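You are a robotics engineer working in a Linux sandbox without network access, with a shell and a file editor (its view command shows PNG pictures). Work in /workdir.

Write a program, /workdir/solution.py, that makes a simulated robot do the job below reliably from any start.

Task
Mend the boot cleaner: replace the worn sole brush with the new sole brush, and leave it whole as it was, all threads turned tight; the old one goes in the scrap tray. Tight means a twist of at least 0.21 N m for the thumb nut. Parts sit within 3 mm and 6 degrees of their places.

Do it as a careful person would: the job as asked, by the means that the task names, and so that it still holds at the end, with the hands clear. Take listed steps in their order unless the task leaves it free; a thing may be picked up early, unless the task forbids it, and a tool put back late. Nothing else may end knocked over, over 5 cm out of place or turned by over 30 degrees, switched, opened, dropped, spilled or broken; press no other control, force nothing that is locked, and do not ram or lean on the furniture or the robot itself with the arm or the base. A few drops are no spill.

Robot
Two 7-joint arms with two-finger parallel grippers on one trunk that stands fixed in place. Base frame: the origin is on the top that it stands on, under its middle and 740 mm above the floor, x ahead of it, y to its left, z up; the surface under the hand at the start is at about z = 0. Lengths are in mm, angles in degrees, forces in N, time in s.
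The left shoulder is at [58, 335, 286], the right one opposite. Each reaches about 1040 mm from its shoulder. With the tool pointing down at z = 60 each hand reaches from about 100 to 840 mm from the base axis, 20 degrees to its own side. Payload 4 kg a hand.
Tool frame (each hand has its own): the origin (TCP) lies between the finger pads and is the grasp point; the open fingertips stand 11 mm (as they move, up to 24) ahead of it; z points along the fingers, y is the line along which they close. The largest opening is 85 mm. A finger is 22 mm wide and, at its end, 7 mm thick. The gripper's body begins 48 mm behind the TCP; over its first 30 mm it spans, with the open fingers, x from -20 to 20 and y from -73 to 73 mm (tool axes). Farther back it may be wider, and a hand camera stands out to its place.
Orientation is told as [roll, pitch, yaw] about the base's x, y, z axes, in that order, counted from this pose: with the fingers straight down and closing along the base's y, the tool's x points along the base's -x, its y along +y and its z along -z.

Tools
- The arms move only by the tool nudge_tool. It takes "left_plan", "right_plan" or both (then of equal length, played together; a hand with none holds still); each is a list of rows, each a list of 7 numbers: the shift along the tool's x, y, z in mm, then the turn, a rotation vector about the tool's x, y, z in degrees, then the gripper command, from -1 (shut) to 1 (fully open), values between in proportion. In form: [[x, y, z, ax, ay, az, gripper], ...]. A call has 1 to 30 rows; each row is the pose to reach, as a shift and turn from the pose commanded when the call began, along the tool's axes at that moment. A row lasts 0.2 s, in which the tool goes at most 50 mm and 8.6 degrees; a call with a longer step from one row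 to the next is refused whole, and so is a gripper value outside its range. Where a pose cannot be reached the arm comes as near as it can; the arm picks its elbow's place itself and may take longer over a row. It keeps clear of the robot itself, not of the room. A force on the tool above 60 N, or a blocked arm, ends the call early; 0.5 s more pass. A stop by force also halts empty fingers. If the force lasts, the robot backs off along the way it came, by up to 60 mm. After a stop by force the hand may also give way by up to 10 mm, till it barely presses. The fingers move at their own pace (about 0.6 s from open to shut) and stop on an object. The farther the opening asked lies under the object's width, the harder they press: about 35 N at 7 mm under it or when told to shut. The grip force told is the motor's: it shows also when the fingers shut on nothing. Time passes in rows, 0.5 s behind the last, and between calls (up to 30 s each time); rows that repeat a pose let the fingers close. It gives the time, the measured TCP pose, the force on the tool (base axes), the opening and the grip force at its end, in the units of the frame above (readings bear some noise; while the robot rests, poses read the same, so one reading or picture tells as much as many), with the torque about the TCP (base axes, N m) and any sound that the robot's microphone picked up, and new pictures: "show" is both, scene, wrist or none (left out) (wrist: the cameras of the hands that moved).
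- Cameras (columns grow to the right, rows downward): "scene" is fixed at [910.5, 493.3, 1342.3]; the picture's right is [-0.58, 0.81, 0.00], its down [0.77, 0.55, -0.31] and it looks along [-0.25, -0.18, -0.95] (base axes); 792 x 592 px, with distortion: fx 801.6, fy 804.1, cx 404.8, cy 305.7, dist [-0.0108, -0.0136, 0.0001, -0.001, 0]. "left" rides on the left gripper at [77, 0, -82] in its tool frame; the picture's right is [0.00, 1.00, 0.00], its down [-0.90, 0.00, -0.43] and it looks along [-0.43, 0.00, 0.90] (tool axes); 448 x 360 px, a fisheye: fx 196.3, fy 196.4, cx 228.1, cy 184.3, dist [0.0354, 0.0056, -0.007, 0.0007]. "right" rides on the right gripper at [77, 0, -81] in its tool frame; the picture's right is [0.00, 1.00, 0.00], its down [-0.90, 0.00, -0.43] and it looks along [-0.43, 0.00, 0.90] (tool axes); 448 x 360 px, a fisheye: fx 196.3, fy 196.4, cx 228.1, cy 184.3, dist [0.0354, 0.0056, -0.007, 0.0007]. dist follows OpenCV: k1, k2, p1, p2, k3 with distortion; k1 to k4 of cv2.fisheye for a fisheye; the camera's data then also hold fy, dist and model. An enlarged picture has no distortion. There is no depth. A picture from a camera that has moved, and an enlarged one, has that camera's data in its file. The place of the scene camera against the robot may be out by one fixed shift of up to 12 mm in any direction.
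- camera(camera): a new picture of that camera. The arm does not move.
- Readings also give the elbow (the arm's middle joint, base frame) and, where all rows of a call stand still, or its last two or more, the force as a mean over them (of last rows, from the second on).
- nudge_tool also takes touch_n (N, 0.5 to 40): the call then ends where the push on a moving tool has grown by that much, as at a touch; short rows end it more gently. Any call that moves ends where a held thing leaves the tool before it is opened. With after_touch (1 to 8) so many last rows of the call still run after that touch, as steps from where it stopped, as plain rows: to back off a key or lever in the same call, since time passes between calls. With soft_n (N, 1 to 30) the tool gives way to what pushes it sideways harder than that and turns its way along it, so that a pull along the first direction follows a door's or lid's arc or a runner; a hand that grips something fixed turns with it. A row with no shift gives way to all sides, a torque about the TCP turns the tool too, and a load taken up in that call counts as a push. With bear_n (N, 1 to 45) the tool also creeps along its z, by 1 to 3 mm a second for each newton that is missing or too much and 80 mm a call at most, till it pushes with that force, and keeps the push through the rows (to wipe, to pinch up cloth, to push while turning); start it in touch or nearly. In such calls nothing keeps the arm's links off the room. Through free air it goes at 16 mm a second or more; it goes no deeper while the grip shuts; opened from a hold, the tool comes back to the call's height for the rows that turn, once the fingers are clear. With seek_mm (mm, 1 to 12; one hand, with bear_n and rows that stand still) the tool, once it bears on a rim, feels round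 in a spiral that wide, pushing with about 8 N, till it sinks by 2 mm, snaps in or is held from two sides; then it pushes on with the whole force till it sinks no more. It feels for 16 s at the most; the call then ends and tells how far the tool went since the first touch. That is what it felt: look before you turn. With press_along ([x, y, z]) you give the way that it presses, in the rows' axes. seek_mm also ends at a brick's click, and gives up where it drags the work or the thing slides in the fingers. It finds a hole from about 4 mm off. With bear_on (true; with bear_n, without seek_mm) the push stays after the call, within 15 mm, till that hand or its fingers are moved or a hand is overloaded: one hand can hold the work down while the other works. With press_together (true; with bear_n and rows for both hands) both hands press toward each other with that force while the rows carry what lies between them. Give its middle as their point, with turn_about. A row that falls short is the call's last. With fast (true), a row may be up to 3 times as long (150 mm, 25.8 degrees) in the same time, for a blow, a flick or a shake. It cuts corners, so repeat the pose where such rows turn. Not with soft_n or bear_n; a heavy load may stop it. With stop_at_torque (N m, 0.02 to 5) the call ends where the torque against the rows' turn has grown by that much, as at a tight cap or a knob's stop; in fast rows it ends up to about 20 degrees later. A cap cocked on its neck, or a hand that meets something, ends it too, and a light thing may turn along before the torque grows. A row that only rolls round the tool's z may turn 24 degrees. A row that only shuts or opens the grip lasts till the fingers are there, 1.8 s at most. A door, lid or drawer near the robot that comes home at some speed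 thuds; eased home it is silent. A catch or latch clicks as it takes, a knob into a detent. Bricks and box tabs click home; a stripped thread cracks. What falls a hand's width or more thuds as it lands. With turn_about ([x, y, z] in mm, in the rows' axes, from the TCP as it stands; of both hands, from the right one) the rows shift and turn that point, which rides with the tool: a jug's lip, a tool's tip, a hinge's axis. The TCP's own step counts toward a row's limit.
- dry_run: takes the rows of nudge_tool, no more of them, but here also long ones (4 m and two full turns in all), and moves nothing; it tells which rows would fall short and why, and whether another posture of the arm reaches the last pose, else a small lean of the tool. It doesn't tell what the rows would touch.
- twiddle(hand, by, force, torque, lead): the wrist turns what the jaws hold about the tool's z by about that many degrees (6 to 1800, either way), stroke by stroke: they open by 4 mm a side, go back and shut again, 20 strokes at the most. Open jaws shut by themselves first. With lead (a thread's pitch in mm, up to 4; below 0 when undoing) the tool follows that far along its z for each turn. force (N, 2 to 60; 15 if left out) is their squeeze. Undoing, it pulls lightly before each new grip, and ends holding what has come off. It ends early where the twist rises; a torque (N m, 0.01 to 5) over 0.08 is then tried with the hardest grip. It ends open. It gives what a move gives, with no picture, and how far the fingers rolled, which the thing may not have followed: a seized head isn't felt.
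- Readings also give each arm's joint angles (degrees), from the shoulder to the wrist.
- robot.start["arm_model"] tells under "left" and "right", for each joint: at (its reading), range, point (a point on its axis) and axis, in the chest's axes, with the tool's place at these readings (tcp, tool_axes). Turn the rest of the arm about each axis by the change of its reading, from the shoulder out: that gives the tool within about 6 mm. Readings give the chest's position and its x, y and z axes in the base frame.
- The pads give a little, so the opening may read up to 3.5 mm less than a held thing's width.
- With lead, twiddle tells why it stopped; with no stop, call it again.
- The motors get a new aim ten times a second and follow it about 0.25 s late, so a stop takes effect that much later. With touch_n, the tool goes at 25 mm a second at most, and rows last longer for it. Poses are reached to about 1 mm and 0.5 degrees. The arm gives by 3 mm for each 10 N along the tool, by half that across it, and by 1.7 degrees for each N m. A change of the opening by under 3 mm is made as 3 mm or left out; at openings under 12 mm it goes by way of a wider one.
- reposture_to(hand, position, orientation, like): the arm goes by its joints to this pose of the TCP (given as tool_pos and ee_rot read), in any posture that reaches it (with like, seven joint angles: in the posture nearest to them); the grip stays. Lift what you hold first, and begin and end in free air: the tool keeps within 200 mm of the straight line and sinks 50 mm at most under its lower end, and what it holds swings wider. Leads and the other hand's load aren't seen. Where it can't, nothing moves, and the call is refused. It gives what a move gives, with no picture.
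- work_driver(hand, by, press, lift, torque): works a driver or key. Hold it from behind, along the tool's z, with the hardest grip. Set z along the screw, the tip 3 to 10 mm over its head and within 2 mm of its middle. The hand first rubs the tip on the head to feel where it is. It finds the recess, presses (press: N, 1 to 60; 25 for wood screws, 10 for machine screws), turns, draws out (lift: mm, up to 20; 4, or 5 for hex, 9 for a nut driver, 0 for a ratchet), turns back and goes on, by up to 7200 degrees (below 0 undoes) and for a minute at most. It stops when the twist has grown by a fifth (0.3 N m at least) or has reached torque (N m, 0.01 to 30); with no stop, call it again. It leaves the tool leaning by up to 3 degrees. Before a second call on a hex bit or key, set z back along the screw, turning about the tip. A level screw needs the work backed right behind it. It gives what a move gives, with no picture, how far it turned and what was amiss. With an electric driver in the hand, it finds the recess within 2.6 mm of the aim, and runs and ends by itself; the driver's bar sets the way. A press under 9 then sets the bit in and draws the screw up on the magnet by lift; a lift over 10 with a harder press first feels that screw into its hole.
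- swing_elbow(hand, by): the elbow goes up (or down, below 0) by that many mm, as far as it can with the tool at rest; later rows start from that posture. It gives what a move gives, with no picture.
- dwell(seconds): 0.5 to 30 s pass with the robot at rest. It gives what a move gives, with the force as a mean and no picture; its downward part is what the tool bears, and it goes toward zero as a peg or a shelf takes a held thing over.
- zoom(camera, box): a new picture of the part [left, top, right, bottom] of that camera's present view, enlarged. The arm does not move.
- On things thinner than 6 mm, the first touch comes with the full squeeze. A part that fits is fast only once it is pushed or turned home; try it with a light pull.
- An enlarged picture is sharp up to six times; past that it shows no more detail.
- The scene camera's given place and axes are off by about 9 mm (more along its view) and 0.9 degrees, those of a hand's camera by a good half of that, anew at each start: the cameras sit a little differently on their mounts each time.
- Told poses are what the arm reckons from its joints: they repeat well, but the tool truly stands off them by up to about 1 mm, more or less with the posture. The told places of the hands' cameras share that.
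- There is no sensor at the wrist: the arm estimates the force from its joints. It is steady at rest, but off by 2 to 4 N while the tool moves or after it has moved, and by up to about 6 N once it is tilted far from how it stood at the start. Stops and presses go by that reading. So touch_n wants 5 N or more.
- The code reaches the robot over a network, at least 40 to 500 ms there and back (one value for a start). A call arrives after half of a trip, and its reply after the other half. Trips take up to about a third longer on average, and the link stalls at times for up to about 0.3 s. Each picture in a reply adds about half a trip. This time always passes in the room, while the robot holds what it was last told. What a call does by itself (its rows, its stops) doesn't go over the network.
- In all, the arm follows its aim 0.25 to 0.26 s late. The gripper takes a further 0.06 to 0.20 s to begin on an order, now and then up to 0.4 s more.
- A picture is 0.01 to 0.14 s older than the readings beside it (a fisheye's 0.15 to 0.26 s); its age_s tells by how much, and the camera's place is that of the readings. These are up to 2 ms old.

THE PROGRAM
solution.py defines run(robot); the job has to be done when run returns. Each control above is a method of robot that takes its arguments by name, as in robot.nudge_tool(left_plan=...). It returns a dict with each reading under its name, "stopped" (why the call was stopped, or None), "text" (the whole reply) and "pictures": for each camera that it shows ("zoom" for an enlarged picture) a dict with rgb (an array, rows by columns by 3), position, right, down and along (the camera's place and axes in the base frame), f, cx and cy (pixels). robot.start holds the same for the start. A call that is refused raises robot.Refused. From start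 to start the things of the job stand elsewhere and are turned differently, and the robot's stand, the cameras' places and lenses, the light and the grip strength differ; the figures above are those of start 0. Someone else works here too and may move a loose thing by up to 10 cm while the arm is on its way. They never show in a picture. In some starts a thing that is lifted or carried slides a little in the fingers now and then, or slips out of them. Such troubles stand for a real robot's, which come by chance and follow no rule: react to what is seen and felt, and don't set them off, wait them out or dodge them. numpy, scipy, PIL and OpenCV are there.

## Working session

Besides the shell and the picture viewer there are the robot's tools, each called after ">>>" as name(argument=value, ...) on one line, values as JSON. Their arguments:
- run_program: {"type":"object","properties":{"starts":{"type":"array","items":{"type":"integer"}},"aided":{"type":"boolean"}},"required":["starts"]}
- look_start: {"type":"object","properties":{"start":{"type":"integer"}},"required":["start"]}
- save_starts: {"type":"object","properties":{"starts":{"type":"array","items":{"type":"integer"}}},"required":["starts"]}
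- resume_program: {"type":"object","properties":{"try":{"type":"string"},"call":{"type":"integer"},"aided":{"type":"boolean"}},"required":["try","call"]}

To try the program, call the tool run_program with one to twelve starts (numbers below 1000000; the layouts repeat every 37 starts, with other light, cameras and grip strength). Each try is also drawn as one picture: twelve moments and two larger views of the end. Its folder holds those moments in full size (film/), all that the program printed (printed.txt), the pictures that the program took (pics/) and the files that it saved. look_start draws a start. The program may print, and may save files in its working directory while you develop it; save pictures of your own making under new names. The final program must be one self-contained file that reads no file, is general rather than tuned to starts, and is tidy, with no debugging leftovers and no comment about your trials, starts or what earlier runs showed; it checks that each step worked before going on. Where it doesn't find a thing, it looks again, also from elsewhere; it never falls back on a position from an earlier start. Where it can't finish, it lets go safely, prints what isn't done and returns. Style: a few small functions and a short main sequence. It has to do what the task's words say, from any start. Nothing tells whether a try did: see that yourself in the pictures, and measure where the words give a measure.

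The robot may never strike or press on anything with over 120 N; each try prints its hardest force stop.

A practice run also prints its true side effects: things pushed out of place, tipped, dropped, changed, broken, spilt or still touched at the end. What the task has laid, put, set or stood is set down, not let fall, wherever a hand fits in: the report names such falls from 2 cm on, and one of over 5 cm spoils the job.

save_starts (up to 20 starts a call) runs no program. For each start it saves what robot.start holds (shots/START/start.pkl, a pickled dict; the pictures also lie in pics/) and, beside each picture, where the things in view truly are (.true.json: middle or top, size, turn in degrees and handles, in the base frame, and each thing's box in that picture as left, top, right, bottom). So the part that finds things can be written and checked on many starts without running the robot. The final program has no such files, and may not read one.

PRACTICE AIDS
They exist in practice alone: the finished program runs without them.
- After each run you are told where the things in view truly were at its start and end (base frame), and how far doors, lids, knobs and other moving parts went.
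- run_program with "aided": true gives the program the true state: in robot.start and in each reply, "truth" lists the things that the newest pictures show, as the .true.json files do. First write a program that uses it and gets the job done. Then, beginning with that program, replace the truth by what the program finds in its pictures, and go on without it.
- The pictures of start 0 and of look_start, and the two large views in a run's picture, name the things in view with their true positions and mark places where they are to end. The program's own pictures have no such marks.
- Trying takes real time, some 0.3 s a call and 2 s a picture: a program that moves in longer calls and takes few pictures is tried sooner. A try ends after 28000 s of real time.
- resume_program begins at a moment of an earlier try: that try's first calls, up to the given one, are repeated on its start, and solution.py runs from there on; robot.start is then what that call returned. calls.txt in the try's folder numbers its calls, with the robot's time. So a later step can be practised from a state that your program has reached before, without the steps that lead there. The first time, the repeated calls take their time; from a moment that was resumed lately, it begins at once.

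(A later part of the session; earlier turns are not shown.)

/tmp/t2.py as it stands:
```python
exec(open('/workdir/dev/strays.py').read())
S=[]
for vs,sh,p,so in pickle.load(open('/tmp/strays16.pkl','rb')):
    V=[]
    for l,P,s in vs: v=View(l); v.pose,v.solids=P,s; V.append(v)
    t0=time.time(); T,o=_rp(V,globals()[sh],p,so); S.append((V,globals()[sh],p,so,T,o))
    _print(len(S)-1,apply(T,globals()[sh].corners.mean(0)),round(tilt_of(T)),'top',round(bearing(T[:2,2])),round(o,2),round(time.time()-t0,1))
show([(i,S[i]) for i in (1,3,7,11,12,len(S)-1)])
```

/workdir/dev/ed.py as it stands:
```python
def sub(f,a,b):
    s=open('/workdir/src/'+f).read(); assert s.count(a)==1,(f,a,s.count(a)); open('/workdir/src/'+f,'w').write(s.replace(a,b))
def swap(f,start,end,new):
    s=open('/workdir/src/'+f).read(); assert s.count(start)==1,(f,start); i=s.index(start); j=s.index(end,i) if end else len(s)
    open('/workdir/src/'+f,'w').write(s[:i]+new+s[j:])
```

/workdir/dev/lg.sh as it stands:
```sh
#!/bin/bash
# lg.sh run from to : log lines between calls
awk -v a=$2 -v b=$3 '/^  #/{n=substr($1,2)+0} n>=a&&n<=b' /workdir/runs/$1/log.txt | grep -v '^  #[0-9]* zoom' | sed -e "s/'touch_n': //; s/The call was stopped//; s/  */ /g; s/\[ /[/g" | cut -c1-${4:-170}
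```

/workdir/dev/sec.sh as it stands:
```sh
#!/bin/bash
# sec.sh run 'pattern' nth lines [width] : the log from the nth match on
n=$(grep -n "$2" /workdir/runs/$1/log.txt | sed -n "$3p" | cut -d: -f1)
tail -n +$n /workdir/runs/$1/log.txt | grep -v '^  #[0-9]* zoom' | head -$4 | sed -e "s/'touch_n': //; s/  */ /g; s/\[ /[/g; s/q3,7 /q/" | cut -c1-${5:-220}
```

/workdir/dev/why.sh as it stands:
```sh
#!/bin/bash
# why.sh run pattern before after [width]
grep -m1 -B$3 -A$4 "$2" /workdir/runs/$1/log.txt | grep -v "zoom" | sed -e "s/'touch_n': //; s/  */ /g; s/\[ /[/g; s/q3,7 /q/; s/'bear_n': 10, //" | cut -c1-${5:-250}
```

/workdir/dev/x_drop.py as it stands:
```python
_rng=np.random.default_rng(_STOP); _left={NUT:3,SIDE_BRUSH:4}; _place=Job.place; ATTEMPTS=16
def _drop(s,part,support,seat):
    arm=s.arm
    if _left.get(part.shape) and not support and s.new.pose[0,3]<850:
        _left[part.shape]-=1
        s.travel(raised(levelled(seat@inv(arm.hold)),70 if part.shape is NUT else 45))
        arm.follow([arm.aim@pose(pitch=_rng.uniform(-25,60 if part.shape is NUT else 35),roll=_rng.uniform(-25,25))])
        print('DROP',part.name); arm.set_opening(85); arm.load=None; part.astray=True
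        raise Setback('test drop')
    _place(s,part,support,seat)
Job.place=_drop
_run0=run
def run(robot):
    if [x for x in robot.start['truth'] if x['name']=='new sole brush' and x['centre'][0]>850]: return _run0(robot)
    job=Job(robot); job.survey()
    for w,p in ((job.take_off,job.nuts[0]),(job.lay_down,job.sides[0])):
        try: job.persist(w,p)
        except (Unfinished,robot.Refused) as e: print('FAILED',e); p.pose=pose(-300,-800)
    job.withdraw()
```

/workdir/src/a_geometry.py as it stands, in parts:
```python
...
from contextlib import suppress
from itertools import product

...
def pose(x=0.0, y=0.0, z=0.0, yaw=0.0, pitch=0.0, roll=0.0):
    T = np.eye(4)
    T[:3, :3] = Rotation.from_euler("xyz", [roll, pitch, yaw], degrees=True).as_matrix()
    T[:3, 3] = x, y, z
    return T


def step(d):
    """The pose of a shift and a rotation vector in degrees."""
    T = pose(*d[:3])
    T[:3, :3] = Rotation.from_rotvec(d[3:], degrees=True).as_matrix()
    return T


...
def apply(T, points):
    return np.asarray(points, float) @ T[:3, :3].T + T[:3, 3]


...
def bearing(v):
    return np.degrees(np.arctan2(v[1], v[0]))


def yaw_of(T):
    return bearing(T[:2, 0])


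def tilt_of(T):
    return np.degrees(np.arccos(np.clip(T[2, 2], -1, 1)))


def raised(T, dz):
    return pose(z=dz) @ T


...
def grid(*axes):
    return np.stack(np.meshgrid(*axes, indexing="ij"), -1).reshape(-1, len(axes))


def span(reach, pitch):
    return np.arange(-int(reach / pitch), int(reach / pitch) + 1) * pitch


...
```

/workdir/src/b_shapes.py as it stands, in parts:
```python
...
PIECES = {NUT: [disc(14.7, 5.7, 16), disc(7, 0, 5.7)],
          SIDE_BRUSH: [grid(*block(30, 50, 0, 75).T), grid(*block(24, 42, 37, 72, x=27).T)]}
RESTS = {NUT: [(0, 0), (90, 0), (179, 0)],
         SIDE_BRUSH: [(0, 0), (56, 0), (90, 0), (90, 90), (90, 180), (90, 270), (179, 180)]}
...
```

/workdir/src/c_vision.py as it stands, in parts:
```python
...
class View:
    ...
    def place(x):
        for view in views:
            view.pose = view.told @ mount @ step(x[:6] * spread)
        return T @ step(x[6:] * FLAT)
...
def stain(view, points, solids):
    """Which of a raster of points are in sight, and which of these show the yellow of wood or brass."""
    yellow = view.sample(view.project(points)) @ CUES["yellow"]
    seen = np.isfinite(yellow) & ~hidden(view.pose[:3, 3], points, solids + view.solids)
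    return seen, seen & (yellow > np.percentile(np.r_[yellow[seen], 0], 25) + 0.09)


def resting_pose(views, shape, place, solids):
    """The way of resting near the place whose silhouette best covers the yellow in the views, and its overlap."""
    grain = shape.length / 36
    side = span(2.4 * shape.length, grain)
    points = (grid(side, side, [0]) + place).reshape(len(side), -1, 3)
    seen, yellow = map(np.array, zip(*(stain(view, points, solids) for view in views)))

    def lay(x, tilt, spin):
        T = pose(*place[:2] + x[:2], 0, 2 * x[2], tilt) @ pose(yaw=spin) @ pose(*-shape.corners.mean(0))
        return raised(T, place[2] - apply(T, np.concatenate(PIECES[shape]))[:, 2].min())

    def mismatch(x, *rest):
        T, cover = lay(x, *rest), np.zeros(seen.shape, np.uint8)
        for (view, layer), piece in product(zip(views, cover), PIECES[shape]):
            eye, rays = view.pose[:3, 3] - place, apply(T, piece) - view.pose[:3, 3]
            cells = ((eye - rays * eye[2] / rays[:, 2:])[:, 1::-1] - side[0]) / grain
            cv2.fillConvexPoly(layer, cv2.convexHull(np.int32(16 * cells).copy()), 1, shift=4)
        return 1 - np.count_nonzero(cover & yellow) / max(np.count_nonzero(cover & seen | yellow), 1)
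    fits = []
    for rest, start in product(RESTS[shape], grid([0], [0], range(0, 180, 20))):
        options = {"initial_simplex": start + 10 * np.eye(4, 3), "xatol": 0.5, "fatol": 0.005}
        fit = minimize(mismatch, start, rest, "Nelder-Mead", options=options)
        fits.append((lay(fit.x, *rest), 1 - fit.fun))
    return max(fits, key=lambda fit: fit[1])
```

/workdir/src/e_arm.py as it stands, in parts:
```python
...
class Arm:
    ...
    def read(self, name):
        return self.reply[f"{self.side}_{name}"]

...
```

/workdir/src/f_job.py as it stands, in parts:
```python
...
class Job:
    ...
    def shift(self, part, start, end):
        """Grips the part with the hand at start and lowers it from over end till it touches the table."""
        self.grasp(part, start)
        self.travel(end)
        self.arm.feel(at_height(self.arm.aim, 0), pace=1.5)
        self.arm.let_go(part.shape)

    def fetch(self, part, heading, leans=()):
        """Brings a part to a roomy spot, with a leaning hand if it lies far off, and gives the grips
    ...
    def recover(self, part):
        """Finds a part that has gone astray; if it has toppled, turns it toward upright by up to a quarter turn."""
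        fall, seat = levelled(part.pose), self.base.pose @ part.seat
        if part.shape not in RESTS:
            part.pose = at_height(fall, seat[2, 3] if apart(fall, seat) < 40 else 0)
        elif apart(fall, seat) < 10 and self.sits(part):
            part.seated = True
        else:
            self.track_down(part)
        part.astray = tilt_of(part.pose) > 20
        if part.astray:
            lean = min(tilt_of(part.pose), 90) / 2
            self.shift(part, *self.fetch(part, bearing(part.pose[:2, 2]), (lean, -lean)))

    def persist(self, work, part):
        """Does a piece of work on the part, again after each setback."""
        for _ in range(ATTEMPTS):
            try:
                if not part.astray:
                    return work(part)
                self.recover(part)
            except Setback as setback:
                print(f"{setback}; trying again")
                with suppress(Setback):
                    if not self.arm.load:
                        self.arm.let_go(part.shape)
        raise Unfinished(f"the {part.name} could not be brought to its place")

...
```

View /tmp/m.png

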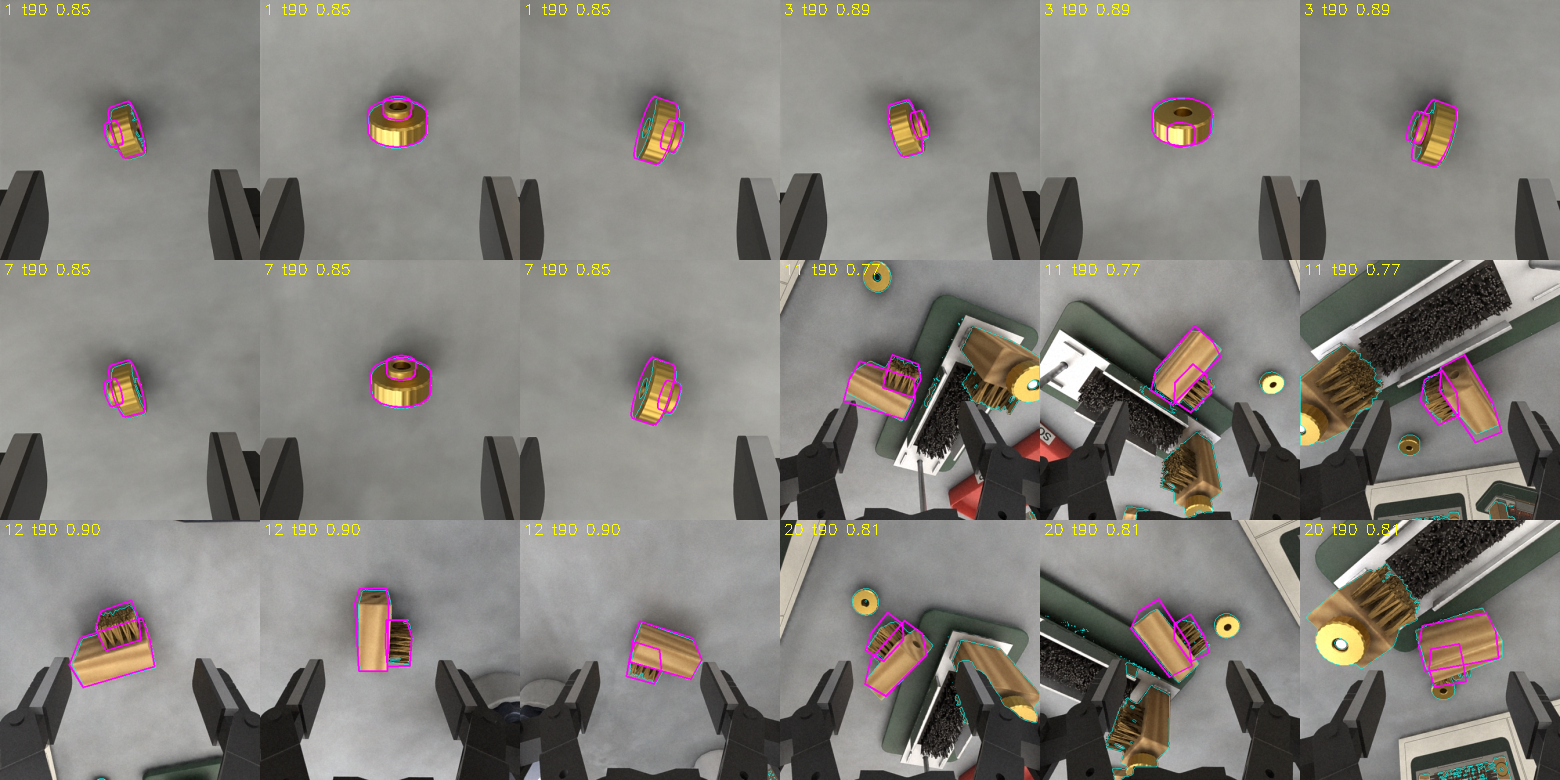

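```bash
cd /workdir; python3 - <<'E'
exec(open('/workdir/dev/ed.py').read())
swap('c_vision.py','def resting_pose',None,'''def climb(score, place, start):
    """The best of the poses place(x) near x = start, and its score."""
    options = {"initial_simplex": start + 10 * np.eye(len(start) + 1, len(start)), "xatol": 0.5, "fatol": 0.005}
    fit = minimize(lambda x: -score(place(x)), start, method="Nelder-Mead", options=options)
    return place(fit.x), -fit.fun


def resting_pose(views, shape, place, solids):
    """The way of resting near the place whose silhouette best covers the yellow in the views, and its overlap."""
    grain, middle = shape.length / 36, pose(*shape.corners.mean(0))
    side = span(2.4 * shape.length, grain)
    points = (grid(side, side, [0]) + place).reshape(len(side), -1, 3)
    seen, yellow = map(np.array, zip(*(stain(view, points, solids) for view in views)))

    def lay(tilt, spin, x):
        T = pose(*place[:2] + x[:2], 0, 2 * x[2], tilt) @ pose(yaw=spin) @ inv(middle)
        return raised(T, place[2] - apply(T, np.concatenate(PIECES[shape]))[:, 2].min())

    def overlap(T):
        cover = np.zeros(seen.shape, np.uint8)
        for (view, layer), piece in product(zip(views, cover), PIECES[shape]):
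            eye, rays = view.pose[:3, 3] - place, apply(T, piece) - view.pose[:3, 3]
            cells = ((eye - rays * eye[2] / rays[:, 2:])[:, 1::-1] - side[0]) / grain
            cv2.fillConvexPoly(layer, cv2.convexHull(np.int32(16 * cells).copy()), 1, shift=4)
        return np.count_nonzero(cover & yellow) / max(np.count_nonzero(cover & seen | yellow), 1)
    starts = product(RESTS[shape], grid([0], [0], range(0, 180, 20)))
    flat = max((climb(overlap, partial(lay, *rest), start) for rest, start in starts), key=lambda fit: fit[1])
    propped = climb(overlap, lambda d: flat[0] @ middle @ step(d) @ inv(middle), np.zeros(6))
    return propped if propped[1] > flat[1] + 0.03 else flat
''')
sub('a_geometry.py','from itertools','from functools import partial\nfrom itertools')
swap('f_job.py','        part.astray = tilt_of','    def persist','''        tilt = tilt_of(part.pose)
        part.astray = tilt > 5
        if tilt > 30:
            lean = min(tilt, 90) / 2
            self.shift(part, *self.fetch(part, bearing(part.pose[:2, 2]), (lean, -lean)))
        elif part.astray:
            self.fetch(part, yaw_of(part.pose))

''')
E
python3 /tmp/t2.py | awk 'NR==1||NR==2||NR==6||NR>11' ; python3 dev/build.py stop=2000 extra=dev/x_drop.py
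```

```text
0 [543.1 -91.9   8.3] 179 top 95 0.92 0.4
1 [187.1 121.6  14.7] 90 top -106 0.85 0.4
5 [ 458.7 -128.3    8. ] 0 top 0 0.75 0.4
11 [553.1 -20.4  33.8] 79 top 106 0.8 0.7
12 [189.5 -66.5  25. ] 90 top 110 0.9 0.7
13 [196.7 -62.4  25. ] 90 top 110 0.9 0.7
14 [197.2 -59.5  25. ] 90 top 109 0.9 0.7
15 [201.  -56.8  25. ] 90 top 109 0.9 0.7
16 [202.9 -53.7  25. ] 90 top 110 0.91 0.7
17 [205.6 -51.2  25. ] 90 top 110 0.9 0.7
18 [257.6 -99.9  37.5] 0 top 0 0.89 0.7
19 [514.2 -33.6  25. ] 90 top 177 0.81 0.7
20 [505.8 -37.3  30.6] 79 top 177 0.91 0.7
```

>>> run_program(starts=[16,9,14], aided=true)

```text
start 16: the program ran to its end; ended at 15 s after 4 calls; force stops 0; side effects: none; picture: runs/024_start16/film.png
truly, at the start (base frame, mm): boot cleaner base middle [546.0, 73.0, 62.0], turned -163.0 degrees; keeper frame middle [546.0, 73.0, 42.0], turned -163.0 degrees; new sole brush middle [279.0, 309.0, 20.0], turned 131.0 degrees; side brush middle [630.0, 99.0, 71.0], turned -163.0 degrees; side brush middle [461.0, 48.0, 71.0], turned 17.0 degrees; thumb nut middle [641.0, 102.0, 117.0], turned -163.0 degrees; thumb nut middle [450.0, 44.0, 117.0], turned -163.0 degrees; worn sole brush middle [546.0, 73.0, 34.0], turned -163.0 degrees; scrap top [600.0, 283.0, 4.0], turned -3.0 degrees; scrap tray middle [600.0, 283.0, 15.0], turned -3.0 degrees; leaflet middle [581.0, -262.0, 133.0], turned 179.0 degrees
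truly, at the end (base frame, mm): boot cleaner base middle [546.0, 73.0, 62.0], turned -163.0 degrees; keeper frame middle [546.0, 73.0, 42.0], turned -163.0 degrees; new sole brush middle [279.0, 309.0, 20.0], turned 131.0 degrees; side brush middle [630.0, 99.0, 71.0], turned -163.0 degrees; side brush middle [461.0, 48.0, 71.0], turned 17.0 degrees; thumb nut middle [641.0, 102.0, 117.0], turned -163.0 degrees; thumb nut middle [450.0, 44.0, 117.0], turned -163.0 degrees; worn sole brush middle [546.0, 73.0, 34.0], turned -163.0 degrees; scrap top [600.0, 283.0, 4.0], turned -3.0 degrees; scrap tray middle [600.0, 283.0, 15.0], turned -3.0 degrees
Traceback (most recent call last):
  File "solution.py", line 1331, in run
    try: _run(r)
         ~~~~^^^
  File "solution.py", line 1237, in run
    job=Job(robot); job.survey()
                    ~~~~~~~~~~^^
  File "solution.py", line 787, in survey
    self.travel(arm.within_reach(arm.rolled(at_height(self.base.pose, 400), roll)))
    ~~~~~~~~~~~^^^^^^^^^^^^^^^^^^^^^^^^^^^^^^^^^^^^^^^^^^^^^^^^^^^^^^^^^^^^^^^^^^^^
  File "solution.py", line 745, in travel
    arm.follow(path[:1] + path + path[-1:] + [end] * 3, pace=30 if arm.load else 45)
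    ~~~~~~~~~~^^^^^^^^^^^^^^^^^^^^^^^^^^^^^^^^^^^^^^^^^^^^^^^^^^^^^^^^^^^^^^^^^^^^^^
  File "solution.py", line 618, in follow
    return any(self.play([(step_between(self.aim, T), self.opening) for T in rows[i:i + 21]], **options)
  File "solution.py", line 618, in <genexpr>
    return any(self.play([(step_between(self.aim, T), self.opening) for T in rows[i:i + 21]], **options)
               ~~~~~~~~~^^^^^^^^^^^^^^^^^^^^^^^^^^^^^^^^^^^^^^^^^^^^^^^^^^^^^^^^^^^^^^^^^^^^^^^^^^^^^^^^
  File "solution.py", line 608, in play
    raise Setback(f"the {self.side} arm did not get where it was sent")
<run_path>.Setback: the left arm did not get where it was sent

calls 4 time 15.2 cpu 3

start 9: the program ran to its end; ended at 330 s after 115 calls; force stops 0; side effects: none; picture: runs/024_start9/film.png
truly, at the start (base frame, mm): boot cleaner base middle [210.0, 40.0, 62.0], turned 22.0 degrees; keeper frame middle [210.0, 40.0, 42.0], turned 22.0 degrees; new sole brush middle [326.0, 284.0, 20.0], turned -134.0 degrees; side brush middle [128.0, 7.0, 71.0], turned 22.0 degrees; side brush middle [292.0, 73.0, 71.0], turned -158.0 degrees; thumb nut middle [118.0, 2.0, 117.0], turned 22.0 degrees; thumb nut middle [303.0, 77.0, 117.0], turned 22.0 degrees; worn sole brush middle [210.0, 40.0, 34.0], turned 22.0 degrees; scrap top [375.0, -280.0, 4.0], turned 90.0 degrees; scrap tray middle [375.0, -280.0, 15.0], turned 90.0 degrees
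truly, at the end (base frame, mm): boot cleaner base middle [210.0, 40.0, 62.0], turned 22.0 degrees; keeper frame middle [210.0, 40.0, 42.0], turned 22.0 degrees; new sole brush middle [326.0, 284.0, 20.0], turned -134.0 degrees; side brush middle [128.0, 7.0, 71.0], turned 22.0 degrees; side brush middle [164.0, 255.0, 25.0], turned -131.0 degrees; thumb nut middle [118.0, 2.0, 117.0], turned 22.0 degrees; thumb nut middle [216.0, 316.0, 8.0], turned -37.0 degrees; worn sole brush middle [210.0, 40.0, 34.0], turned 22.0 degrees; scrap top [375.0, -280.0, 4.0], turned 90.0 degrees; leaflet middle [-180.0, 92.0, 133.0], turned 89.0 degrees
>> DROP thumb nut
>> test drop; trying again
    rest [224.7 327.4   8. ] tilt 0 yaw -5 xz 0.0 overlap 0.83 | true [([225.0, 326.0, 8.0], 0, 48.0)]
>> the right arm did not get where it was sent; trying again
>> the right arm did not get where it was sent; trying again
>> DROP side brush
>> test drop; trying again
    rest [163.3 254.9  25. ] tilt 90 yaw -129 xz -0.0 overlap 0.89 | true [([164.0, 255.0, 25.0], 90, -131.0)]
>> FAILED the side brush is out of reach
calls 115 time 329.6 cpu 16

start 14: the program ran to its end; ended at 549 s after 194 calls; force stops 0; side effects: none; picture: runs/024_start14/film.png
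truly, at the start (base frame, mm): boot cleaner base middle [542.0, -106.0, 62.0], turned -19.0 degrees; keeper frame middle [542.0, -106.0, 42.0], turned -19.0 degrees; new sole brush middle [913.0, -217.0, 20.0], turned 88.0 degrees; side brush middle [459.0, -78.0, 71.0], turned -19.0 degrees; side brush middle [626.0, -135.0, 71.0], turned 161.0 degrees; thumb nut middle [448.0, -74.0, 117.0], turned -19.0 degrees; thumb nut middle [637.0, -138.0, 117.0], turned -19.0 degrees; worn sole brush middle [542.0, -106.0, 34.0], turned -19.0 degrees; scrap top [399.0, -296.0, 4.0], turned -1.0 degrees; leaflet middle [429.0, 191.0, 133.0], turned -7.0 degrees; scrap tray middle [399.0, -296.0, 15.0], turned -1.0 degrees
truly, at the end (base frame, mm): boot cleaner base middle [542.0, -106.0, 62.0], turned -19.0 degrees; keeper frame middle [314.0, -71.0, 12.0], turned 90.0 degrees; new sole brush middle [787.0, -88.0, 20.0], turned 76.0 degrees; side brush middle [669.0, 8.0, 38.0], turned 75.0 degrees; side brush middle [710.0, -259.0, 38.0], turned -149.0 degrees; thumb nut middle [219.0, 11.0, 8.0], turned 0.0 degrees; thumb nut middle [574.0, -263.0, 8.0], turned -16.0 degrees; worn sole brush middle [400.0, -296.0, 24.0], turned -2.0 degrees; scrap top [399.0, -296.0, 4.0], turned -1.0 degrees
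>> the new sole brush slipped from the fingers; trying again
>> Stopped: the new sole brush is out of reach. Not done: put in the new sole brush, put in the keeper frame, put in the side brush, put in the side brush, put on the thumb nut, put on the thumb nut.
calls 194 time 548.8 cpu 18
```

```bash
cd /workdir; dev/lg.sh 024_start16 0 4 330 | grep "^ #"; grep "^  #" runs/018_start16/log.txt | head -5 | cut -c1-130; echo; dev/why.sh 024_start9 "did not get" 3 9 330;  dev/sec.sh 024_start9 "rest \[163" 1 4; echo; dev/sec.sh 024_start14 "^fetch" 1 14 260
```

```text
 #1 r 1 t3.7 p[374.1 -42.6 340.2] r[0.1 -0.1 0. ] F[0.2 0.3 0. ] Tz-0.15 o85.2/0.1 q3,7 -10,135 
 #2 r 21 t8.7 p[427.9 -275.1 452.5] r[-0.1 0.2 -144. ] F[0.4 0.1 1.3] Tz-0.13 o85.2/0.0 q3,7 16,30 
 #3 r 11 t11.9 p[389.1 -329.7 659.7] r[0. 40. 180.] F[0.5 -1. -0.5] Tz0.03 o85.2/0.1 q3,7 12,-9 
 #4 l 14 t15.2 p[532.1 105.4 388.3] r[0. 0. 30.4] F[0. 1.1 -0.5] Tz-0.06 o85.2/0.0 q3,7 91,94 ['left hand out of reach, approached as far as the arm can: row 9 (row 9: joint 1 at its end (1 is at the shoulder); short by 7.0 mm and 1.0 degrees)']
  #1 r 1  t4.0 p[373.8 -42.8 339.9] r[0.1 0.  0. ] F[-0.8 -0.8 -0.4] Tz-0.05 o85.2/0.1 q3,7 -10,135 
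  #2 r 21  t8.9 p[ 428.8 -275.1  451.6] r[  -0.2    0.2 -144.1] F[ 0.4 -1.5  0.6] Tz-0.02 o85.2/0.0 q3,7 16,30 
  #3 r 11  t11.9 p[ 389.3 -329.7  659.9] r[ -0.4  40.  179.7] F[-0.3  0.  -2.2] Tz-0.06 o85.2/0.1 q3,7 12,-9 
  #4 l 21  t17.0 p[515.1 328.  395.8] r[  0.   -0.1 136.8] F[-0.6 -0.1 -0.9] Tz-0.01 o85.2/0.0 q3,7 122,26 
  #5 l 10  t19.8 p[539.5 330.9 419.6] r[  0.    0.  179.9] F[-0.2  2.4  0.1] Tz-0.07 o85.2/0.0 q3,7 135,-12 

place thumb nut
 #82 r 8 t250.1 p[215. 314.7 95.6] r[-0.1 -0.1 -104.9] F[0.8 0.8 -1.5] Tz-0.06 o29.6/39.0 q8,2 
 #83 r 3 t251.9 p[215. 314.4 96.4] r[0.1 -11.8 -105. ] F[1.2 0.2 1.1] Tz0.1 o29.6/39.1 q9,-1 ['right hand out of reach, approached as far as the arm can: row 2 (row 2: joint 4 at its end (1 is at the shoulder); short by 0.0 mm and 3.0 degrees)']
>> the right arm did not get where it was sent; trying again
take_off thumb nut
place thumb nut
 #84 r 17 t256.2 p[213.8 315.5 95.8] r[0. 0.2 179.8] F[0.3 1.3 -0.2] Tz-0.03 o29.6/38.6 q19,-69 
 #85 r 5 t257.8 p[214. 315.4 96.2] r[-6.9 18.7 -179.1] F[1.6 0.4 -0.1] Tz-0.28 o29.6/39.0 q28,-76 ['right hand out of reach, approached as far as the arm can: row 4 (row 4: the arm would meet the other arm; short by 0.0 mm and 6.0 degrees)']
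>> the right arm did not get where it was sent; trying again
take_off thumb nut
place thumb nut
 #86 r 14 t261.5 p[214.4 316.1 55.7] r[0.1 0.1 179.8] F[0.6 0.4 0.4] Tz-0.03 o29.6/38.7 q19,-68 
 rest [163.3 254.9 25. ] tilt 90 yaw -129 xz -0.0 overlap 0.89 | true [([164.0, 255.0, 25.0], 90, -131.0)]
fetch side brush
>> FAILED the side brush is out of reach
 #115 r 2 {15} t329.6 p[148.5 202.1 249.4] r[0.2 -0.3 11.2] F[0.9 1. -1. ] Tz-0.06 o68.4/0.1 q-20,102 

fetch new sole brush
shift new sole brush
 #179 r 18 t512.5 p[908.3 -221.6 86. ] r[25.5 4.5 -92.2] F[-1.9 1. 2.8] Tz0.04 o74.5/0.0 q-2,79 
 #180 r 2 {6.0} t515.1 p[908.5 -220.7 36.5] r[25.5 4.5 -92.2] F[0.1 0.8 4.4] Tz0.17 o74.5/0.0 q-2,79 
 #181 r 1 t516.4 p[910.1 -220.7 43.5] r[25.8 4.6 -92.2] F[0. 0.8 7.6] Tz0.12 o49.9/34.7 q-2,79 
 #182 r 18 t520.7 p[780. -89.5 51.6] r[25. 4.6 -104.1] F[0.7 1.1 4.5] Tz0.18 o41.5/19.4 q10,47 
>> the new sole brush slipped from the fingers; trying again
 #183 r 1 t521.8 p[780. -89.8 51.5] r[25.2 4.7 -104.2] F[1.4 1.9 3.9] Tz0.0 o68.7/0.0 q10,47 
 #184 r 1 {15} t523.7 p[780. -89.3 81.4] r[25.2 4.7 -104.2] F[0.5 1. 1.1] Tz0.14 o68.7/0.1 q11,49 
recover new sole brush
move new sole brush base
locate new sole brush
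 #185 r 15 t527.4 p[738.8 -105.5 99.9] r[0.1 0. -161.8] F[0.8 0.8 3.9] Tz0.1 o68.7/0.1 q14,2 
 fit#186 NEW_BRUSH [792.1 -89.7 0. 73.1 0. 0. ] share 1.00
```

```bash
cd /workdir; wc -l src/*; cat src/e_arm.py
```

```text
   94 src/a_geometry.py
  126 src/b_shapes.py
  209 src/c_vision.py
   77 src/d_table.py
  181 src/e_arm.py
  529 src/f_job.py
 1216 total

# ---------------------------------------------------------------- an arm

HAND_TO_TOOL, CAMERA_PLACE = np.array([-1, 1, -1] * 2), [-77, 0, 81.7]
SHOULDER, UPPER_ARM, FOREARM, WRIST = 286.0, 420.8, 314.4, 309.5
NEAREST, FARTHEST, MAX_ROLL, ELBOW_ROOM = 250.0, 733.0, 140.0, 155.0


def wrist_of(T):
    return apply(T, [0, 0, WRIST])


def wrist_angles(T, out):
    """How far the wrist is bent inward and rolled for the hand pose T, with the elbow up and the wrist at out
    from the foot."""
    radius, height = norm(out, axis=-1, keepdims=True), wrist_of(T)[2] - SHOULDER
    reach = np.clip(np.hypot(radius, height), NEAREST, FARTHEST)
    slope = np.arctan2(height, radius) - np.arccos((FOREARM ** 2 + reach ** 2 - UPPER_ARM ** 2) / (2 * FOREARM * reach))
    forearm = np.concatenate([out / radius * np.cos(slope), np.sin(slope)], -1) @ T[:3, :3]
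    bend = np.degrees(slope[..., 0] + np.arctan2(T[2, 2], -out / radius @ T[:2, 2]))
    return bend, np.abs(bearing(-forearm.T))


class Arm:
    """Moves one hand, keeps the pose last commanded (aim) and takes that hand's pictures."""

    def __init__(self, robot, side):
        self.robot, self.side, self.foot, self.other_foot = robot, side, FEET[side], FEET[side] * [1, -1]
        self.reply, self.lens, self.bias = robot.start, robot.start["pictures"][side], np.zeros(3)
        self.bias = self.lens["position"] - apply(self.pose, CAMERA_PLACE)
        self.aim, self.opening, self.camera = self.pose, 85.0, inv(self.pose) @ View(self.lens).told
        self.mount, self.calibrated, self.parked = np.eye(4), False, False
        self.load = self.hold = None

    def read(self, name):
        return self.reply[f"{self.side}_{name}"]

    @property
    def pose(self):
        """The hand's measured pose, shifted to agree with the places told of its camera."""
        return pose(*(self.read("tool_pos") + self.bias), *self.read("ee_rot")[::-1])

    def polar(self, T):
        """The wrist's radius and azimuth about the foot, the height of an upright hand under it,
        the roll away from a camera that points outward, and the two angles of the hand's lean."""
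        out, (bank, pitch, yaw) = wrist_of(T)[:2] - self.foot, Rotation.from_matrix(T[:3, :3]).as_euler("xyz", True)
        return np.array([norm(out), bearing(out), wrist_of(T)[2] - WRIST, wrap(yaw - bearing(out) - 180), pitch, bank])

    def from_polar(self, radius, azimuth, z, roll, *lean):
        return pose(*self.foot, z + WRIST, azimuth) @ pose(radius, 0, 0, 180 + roll, *lean) @ pose(z=-WRIST)

    def rolled(self, T, roll):
        return self.from_polar(*self.polar(levelled(T))[:3], roll)

    def strain(self, T, shifts=0, rise=0):
        """How awkward it is to work at this pose, or at shifts of it, and to rise from there; infinite if it cannot."""
        xy, z = wrist_of(T)[:2] + shifts, wrist_of(T)[2]
        out, to_mast = xy - self.foot, MAST - self.foot
        radius, (bend, roll) = norm(out, axis=-1), wrist_angles(T, out)
        low, high = (np.hypot(radius, level - SHOULDER) for level in (z, z + max(rise, 70)))
        past_mast = norm(np.clip(out @ to_mast / radius ** 2, 0, 1)[..., None] * out - to_mast, axis=-1)
        past_other = norm(xy - self.other_foot, axis=-1)
        margins = np.array([low - NEAREST, FARTHEST - high, past_mast - 85, past_other - ELBOW_ROOM])
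        able = (margins > 0).all(0) & (roll < MAX_ROLL) & (xy[..., 0] > -30) & (0.4 * tilt_of(T) < bend) & (bend < 110)
        return np.where(able, 0.15 * roll + np.maximum(45 - margins, 0).sum(0), np.inf)

    def ceiling(self, T):
        """The greatest height that the hand reaches at this place."""
        return SHOULDER - WRIST * T[2, 2] + np.sqrt(np.clip(FARTHEST ** 2 - self.polar(T)[0] ** 2, 0, 500 ** 2))

    def past_other_arm(self, T):
        away = wrist_of(T)[:2] - self.other_foot
        return pose(*away * max(ELBOW_ROOM / norm(away) - 1, 0)) @ T

    def within_reach(self, T):
        """An upright pose, moved clear of the other arm and toward or away from the foot as far as need be."""
        radius, azimuth, z, roll = self.polar(self.past_other_arm(levelled(T)))[:4]
        limits = np.square([NEAREST + 8, FARTHEST - 8]) - (z + WRIST - SHOULDER) ** 2
        radius = np.clip(radius, *np.sqrt(np.maximum(limits, 200 ** 2)))
        return self.from_polar(radius, azimuth, z, np.clip(roll, -MAX_ROLL, MAX_ROLL))

    def play(self, rows, **options):
        """Runs rows of (step from the aim, opening); tells whether a touch or a twist ended them."""
        plan = [[*map(float, d * HAND_TO_TOOL), float(min(opening / 42.5 - 1, 1))] for d, opening in rows]
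        self.reply = self.robot.nudge_tool(**{f"{self.side}_plan": plan}, **options)
        stopped, steps = self.reply["stopped"] or "", np.array([np.zeros(6)] + [d for d, _ in rows])
        touched = "force on the tool changed" in stopped or "torque grew" in stopped
        ends = np.linspace(steps[:-1], steps[1:], 400).reshape(-1, 6) if touched else steps[-1:]
        misses = ends - step_between(self.aim, self.pose)
        misses = norm(np.c_[misses[:, :3], wrap(misses[:, 3:])], axis=1)
        astray = misses.min() > 8 or stopped and not touched
        self.aim, self.opening = self.pose if astray else self.aim @ step(ends[misses.argmin()]), rows[-1][1]
        if part := self.load:
            part.pose = self.aim @ self.hold
            if self.read("opening") < part.shape.width - 8:
                self.load, part.astray = None, True
                raise Setback(f"the {part.name} slipped from the fingers")
        if astray:
            raise Setback(f"the {self.side} arm did not get where it was sent")
        return touched

    def follow(self, poses, pace=45.0, **options):
        """Goes through the poses at pace mm a row at most; tells whether it was stopped."""
        rows = [self.aim]
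        for T in poses:
            last, d = rows[-1], step_between(rows[-1], T)
            count = int(max(norm(d[:3]) / pace, norm(d[3:]) / 8)) + 1
            rows += [last @ step(d * (i + 1) / count) for i in range(count)]
        return any(self.play([(step_between(self.aim, T), self.opening) for T in rows[i:i + 21]], **options)
                   for i in range(1, len(rows), 21))

    def feel(self, T, force=6.0, pace=45.0):
        """Goes straight to T unless it touches something first; tells whether it did."""
        return self.follow([T], pace, touch_n=force)

    def seek(self):
        """Bears on the rim that holds the load up and feels round for the way in."""
        still = [[0, 0, 0, 0, 0, 0, self.opening / 42.5 - 1]] * 2
        self.reply = self.robot.nudge_tool(**{f"{self.side}_plan": still}, bear_n=10, seek_mm=4)
        self.aim = self.pose

    def set_opening(self, opening):
        self.play([(np.zeros(6), opening)])

    def rise(self, height):
        """Feels its way straight up, as far as the arm reaches."""
        self.feel(raised(self.aim, np.clip(self.ceiling(self.aim) - self.aim[2, 3], 0, height)), 15)

    def let_go(self, shape):
        self.load = None
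        self.set_opening(min(shape.width + 18, 85))
        self.rise(30)

    def arc(self, goal):
        """Poses on the way round the foot to the goal; the wrist stays off its stop."""
        start, end = self.polar(self.aim), self.polar(goal)
        wrist = -np.sign(self.foot[1]) * self.read("joint angles")[6]
        start[3] = wrist + wrap(start[3] - wrist)
        change = end - start
        length = norm([change[0], np.radians(change[1]) * max(start[0], end[0]), change[2]])
        count = int(max(length / 42, norm([change[1] + change[3], *change[4:]]) / 7.5)) + 1
        return [self.past_other_arm(self.from_polar(*(start + change * i / count))) for i in range(count + 1)]

    def raise_elbow(self):
        """Swings the elbow back over the line from shoulder to hand when it has drifted aside."""
        aside = apply(inv(pose(*self.foot, 0, self.polar(self.aim)[1])), self.read("elbow"))[1]
        if abs(aside) > 100:
            self.reply = self.robot.swing_elbow(hand=self.side, by=200)

    def unwind(self):
        """Takes the arm to its plain posture at the pose where it stands."""
        try:
            self.reply = self.robot.reposture_to(
                hand=self.side, position=[*map(float, self.aim[:3, 3] - self.bias)],
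                orientation=[0.0, 0.0, float(yaw_of(self.aim))], like=[0, 20, 0, 55, 0, 105, 0])
            self.aim = self.pose
        except self.robot.Refused as reason:
            print(f"the {self.side} arm keeps its posture: {reason}")

    def park(self, parked):
        """Raises the hand out of the other arm's way, or brings it back down."""
        ready = self.from_polar(360, 0, 480, 0)
        if parked != self.parked:
            self.follow(self.arc(ready) + [self.from_polar(330, 0, 660, 0) @ pose(pitch=40)] if parked else [ready])
            self.parked = parked

    def view(self, points=None):
        """A picture from the hand's camera, enlarged round the points if there are any."""
        if points is None:
            picture = self.robot.camera(camera=self.side)["pictures"][self.side]
        else:
            whole = View(self.lens)
            whole.pose = self.pose @ self.camera @ self.mount
            pixels = np.clip(whole.project(points), [70, 14], [378, 330])
            middle, half = (pixels.max(0) + pixels.min(0)) / 2, np.maximum(np.ptp(pixels, axis=0) / 2 + 14, 38)
            box = np.clip(np.r_[middle - half, middle + half], 0, [448, 360] * 2)
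            picture = self.robot.zoom(camera=self.side, box=[int(edge) for edge in box])["pictures"]["zoom"]
        view = View(picture, self.mount)
        self.aim = pose(*((view.told @ inv(self.camera)) - self.aim)[:3, 3]) @ self.aim
        view.solids = [(self.aim, box) for box in hand_blocks(self.read("opening"))]
        return view
```

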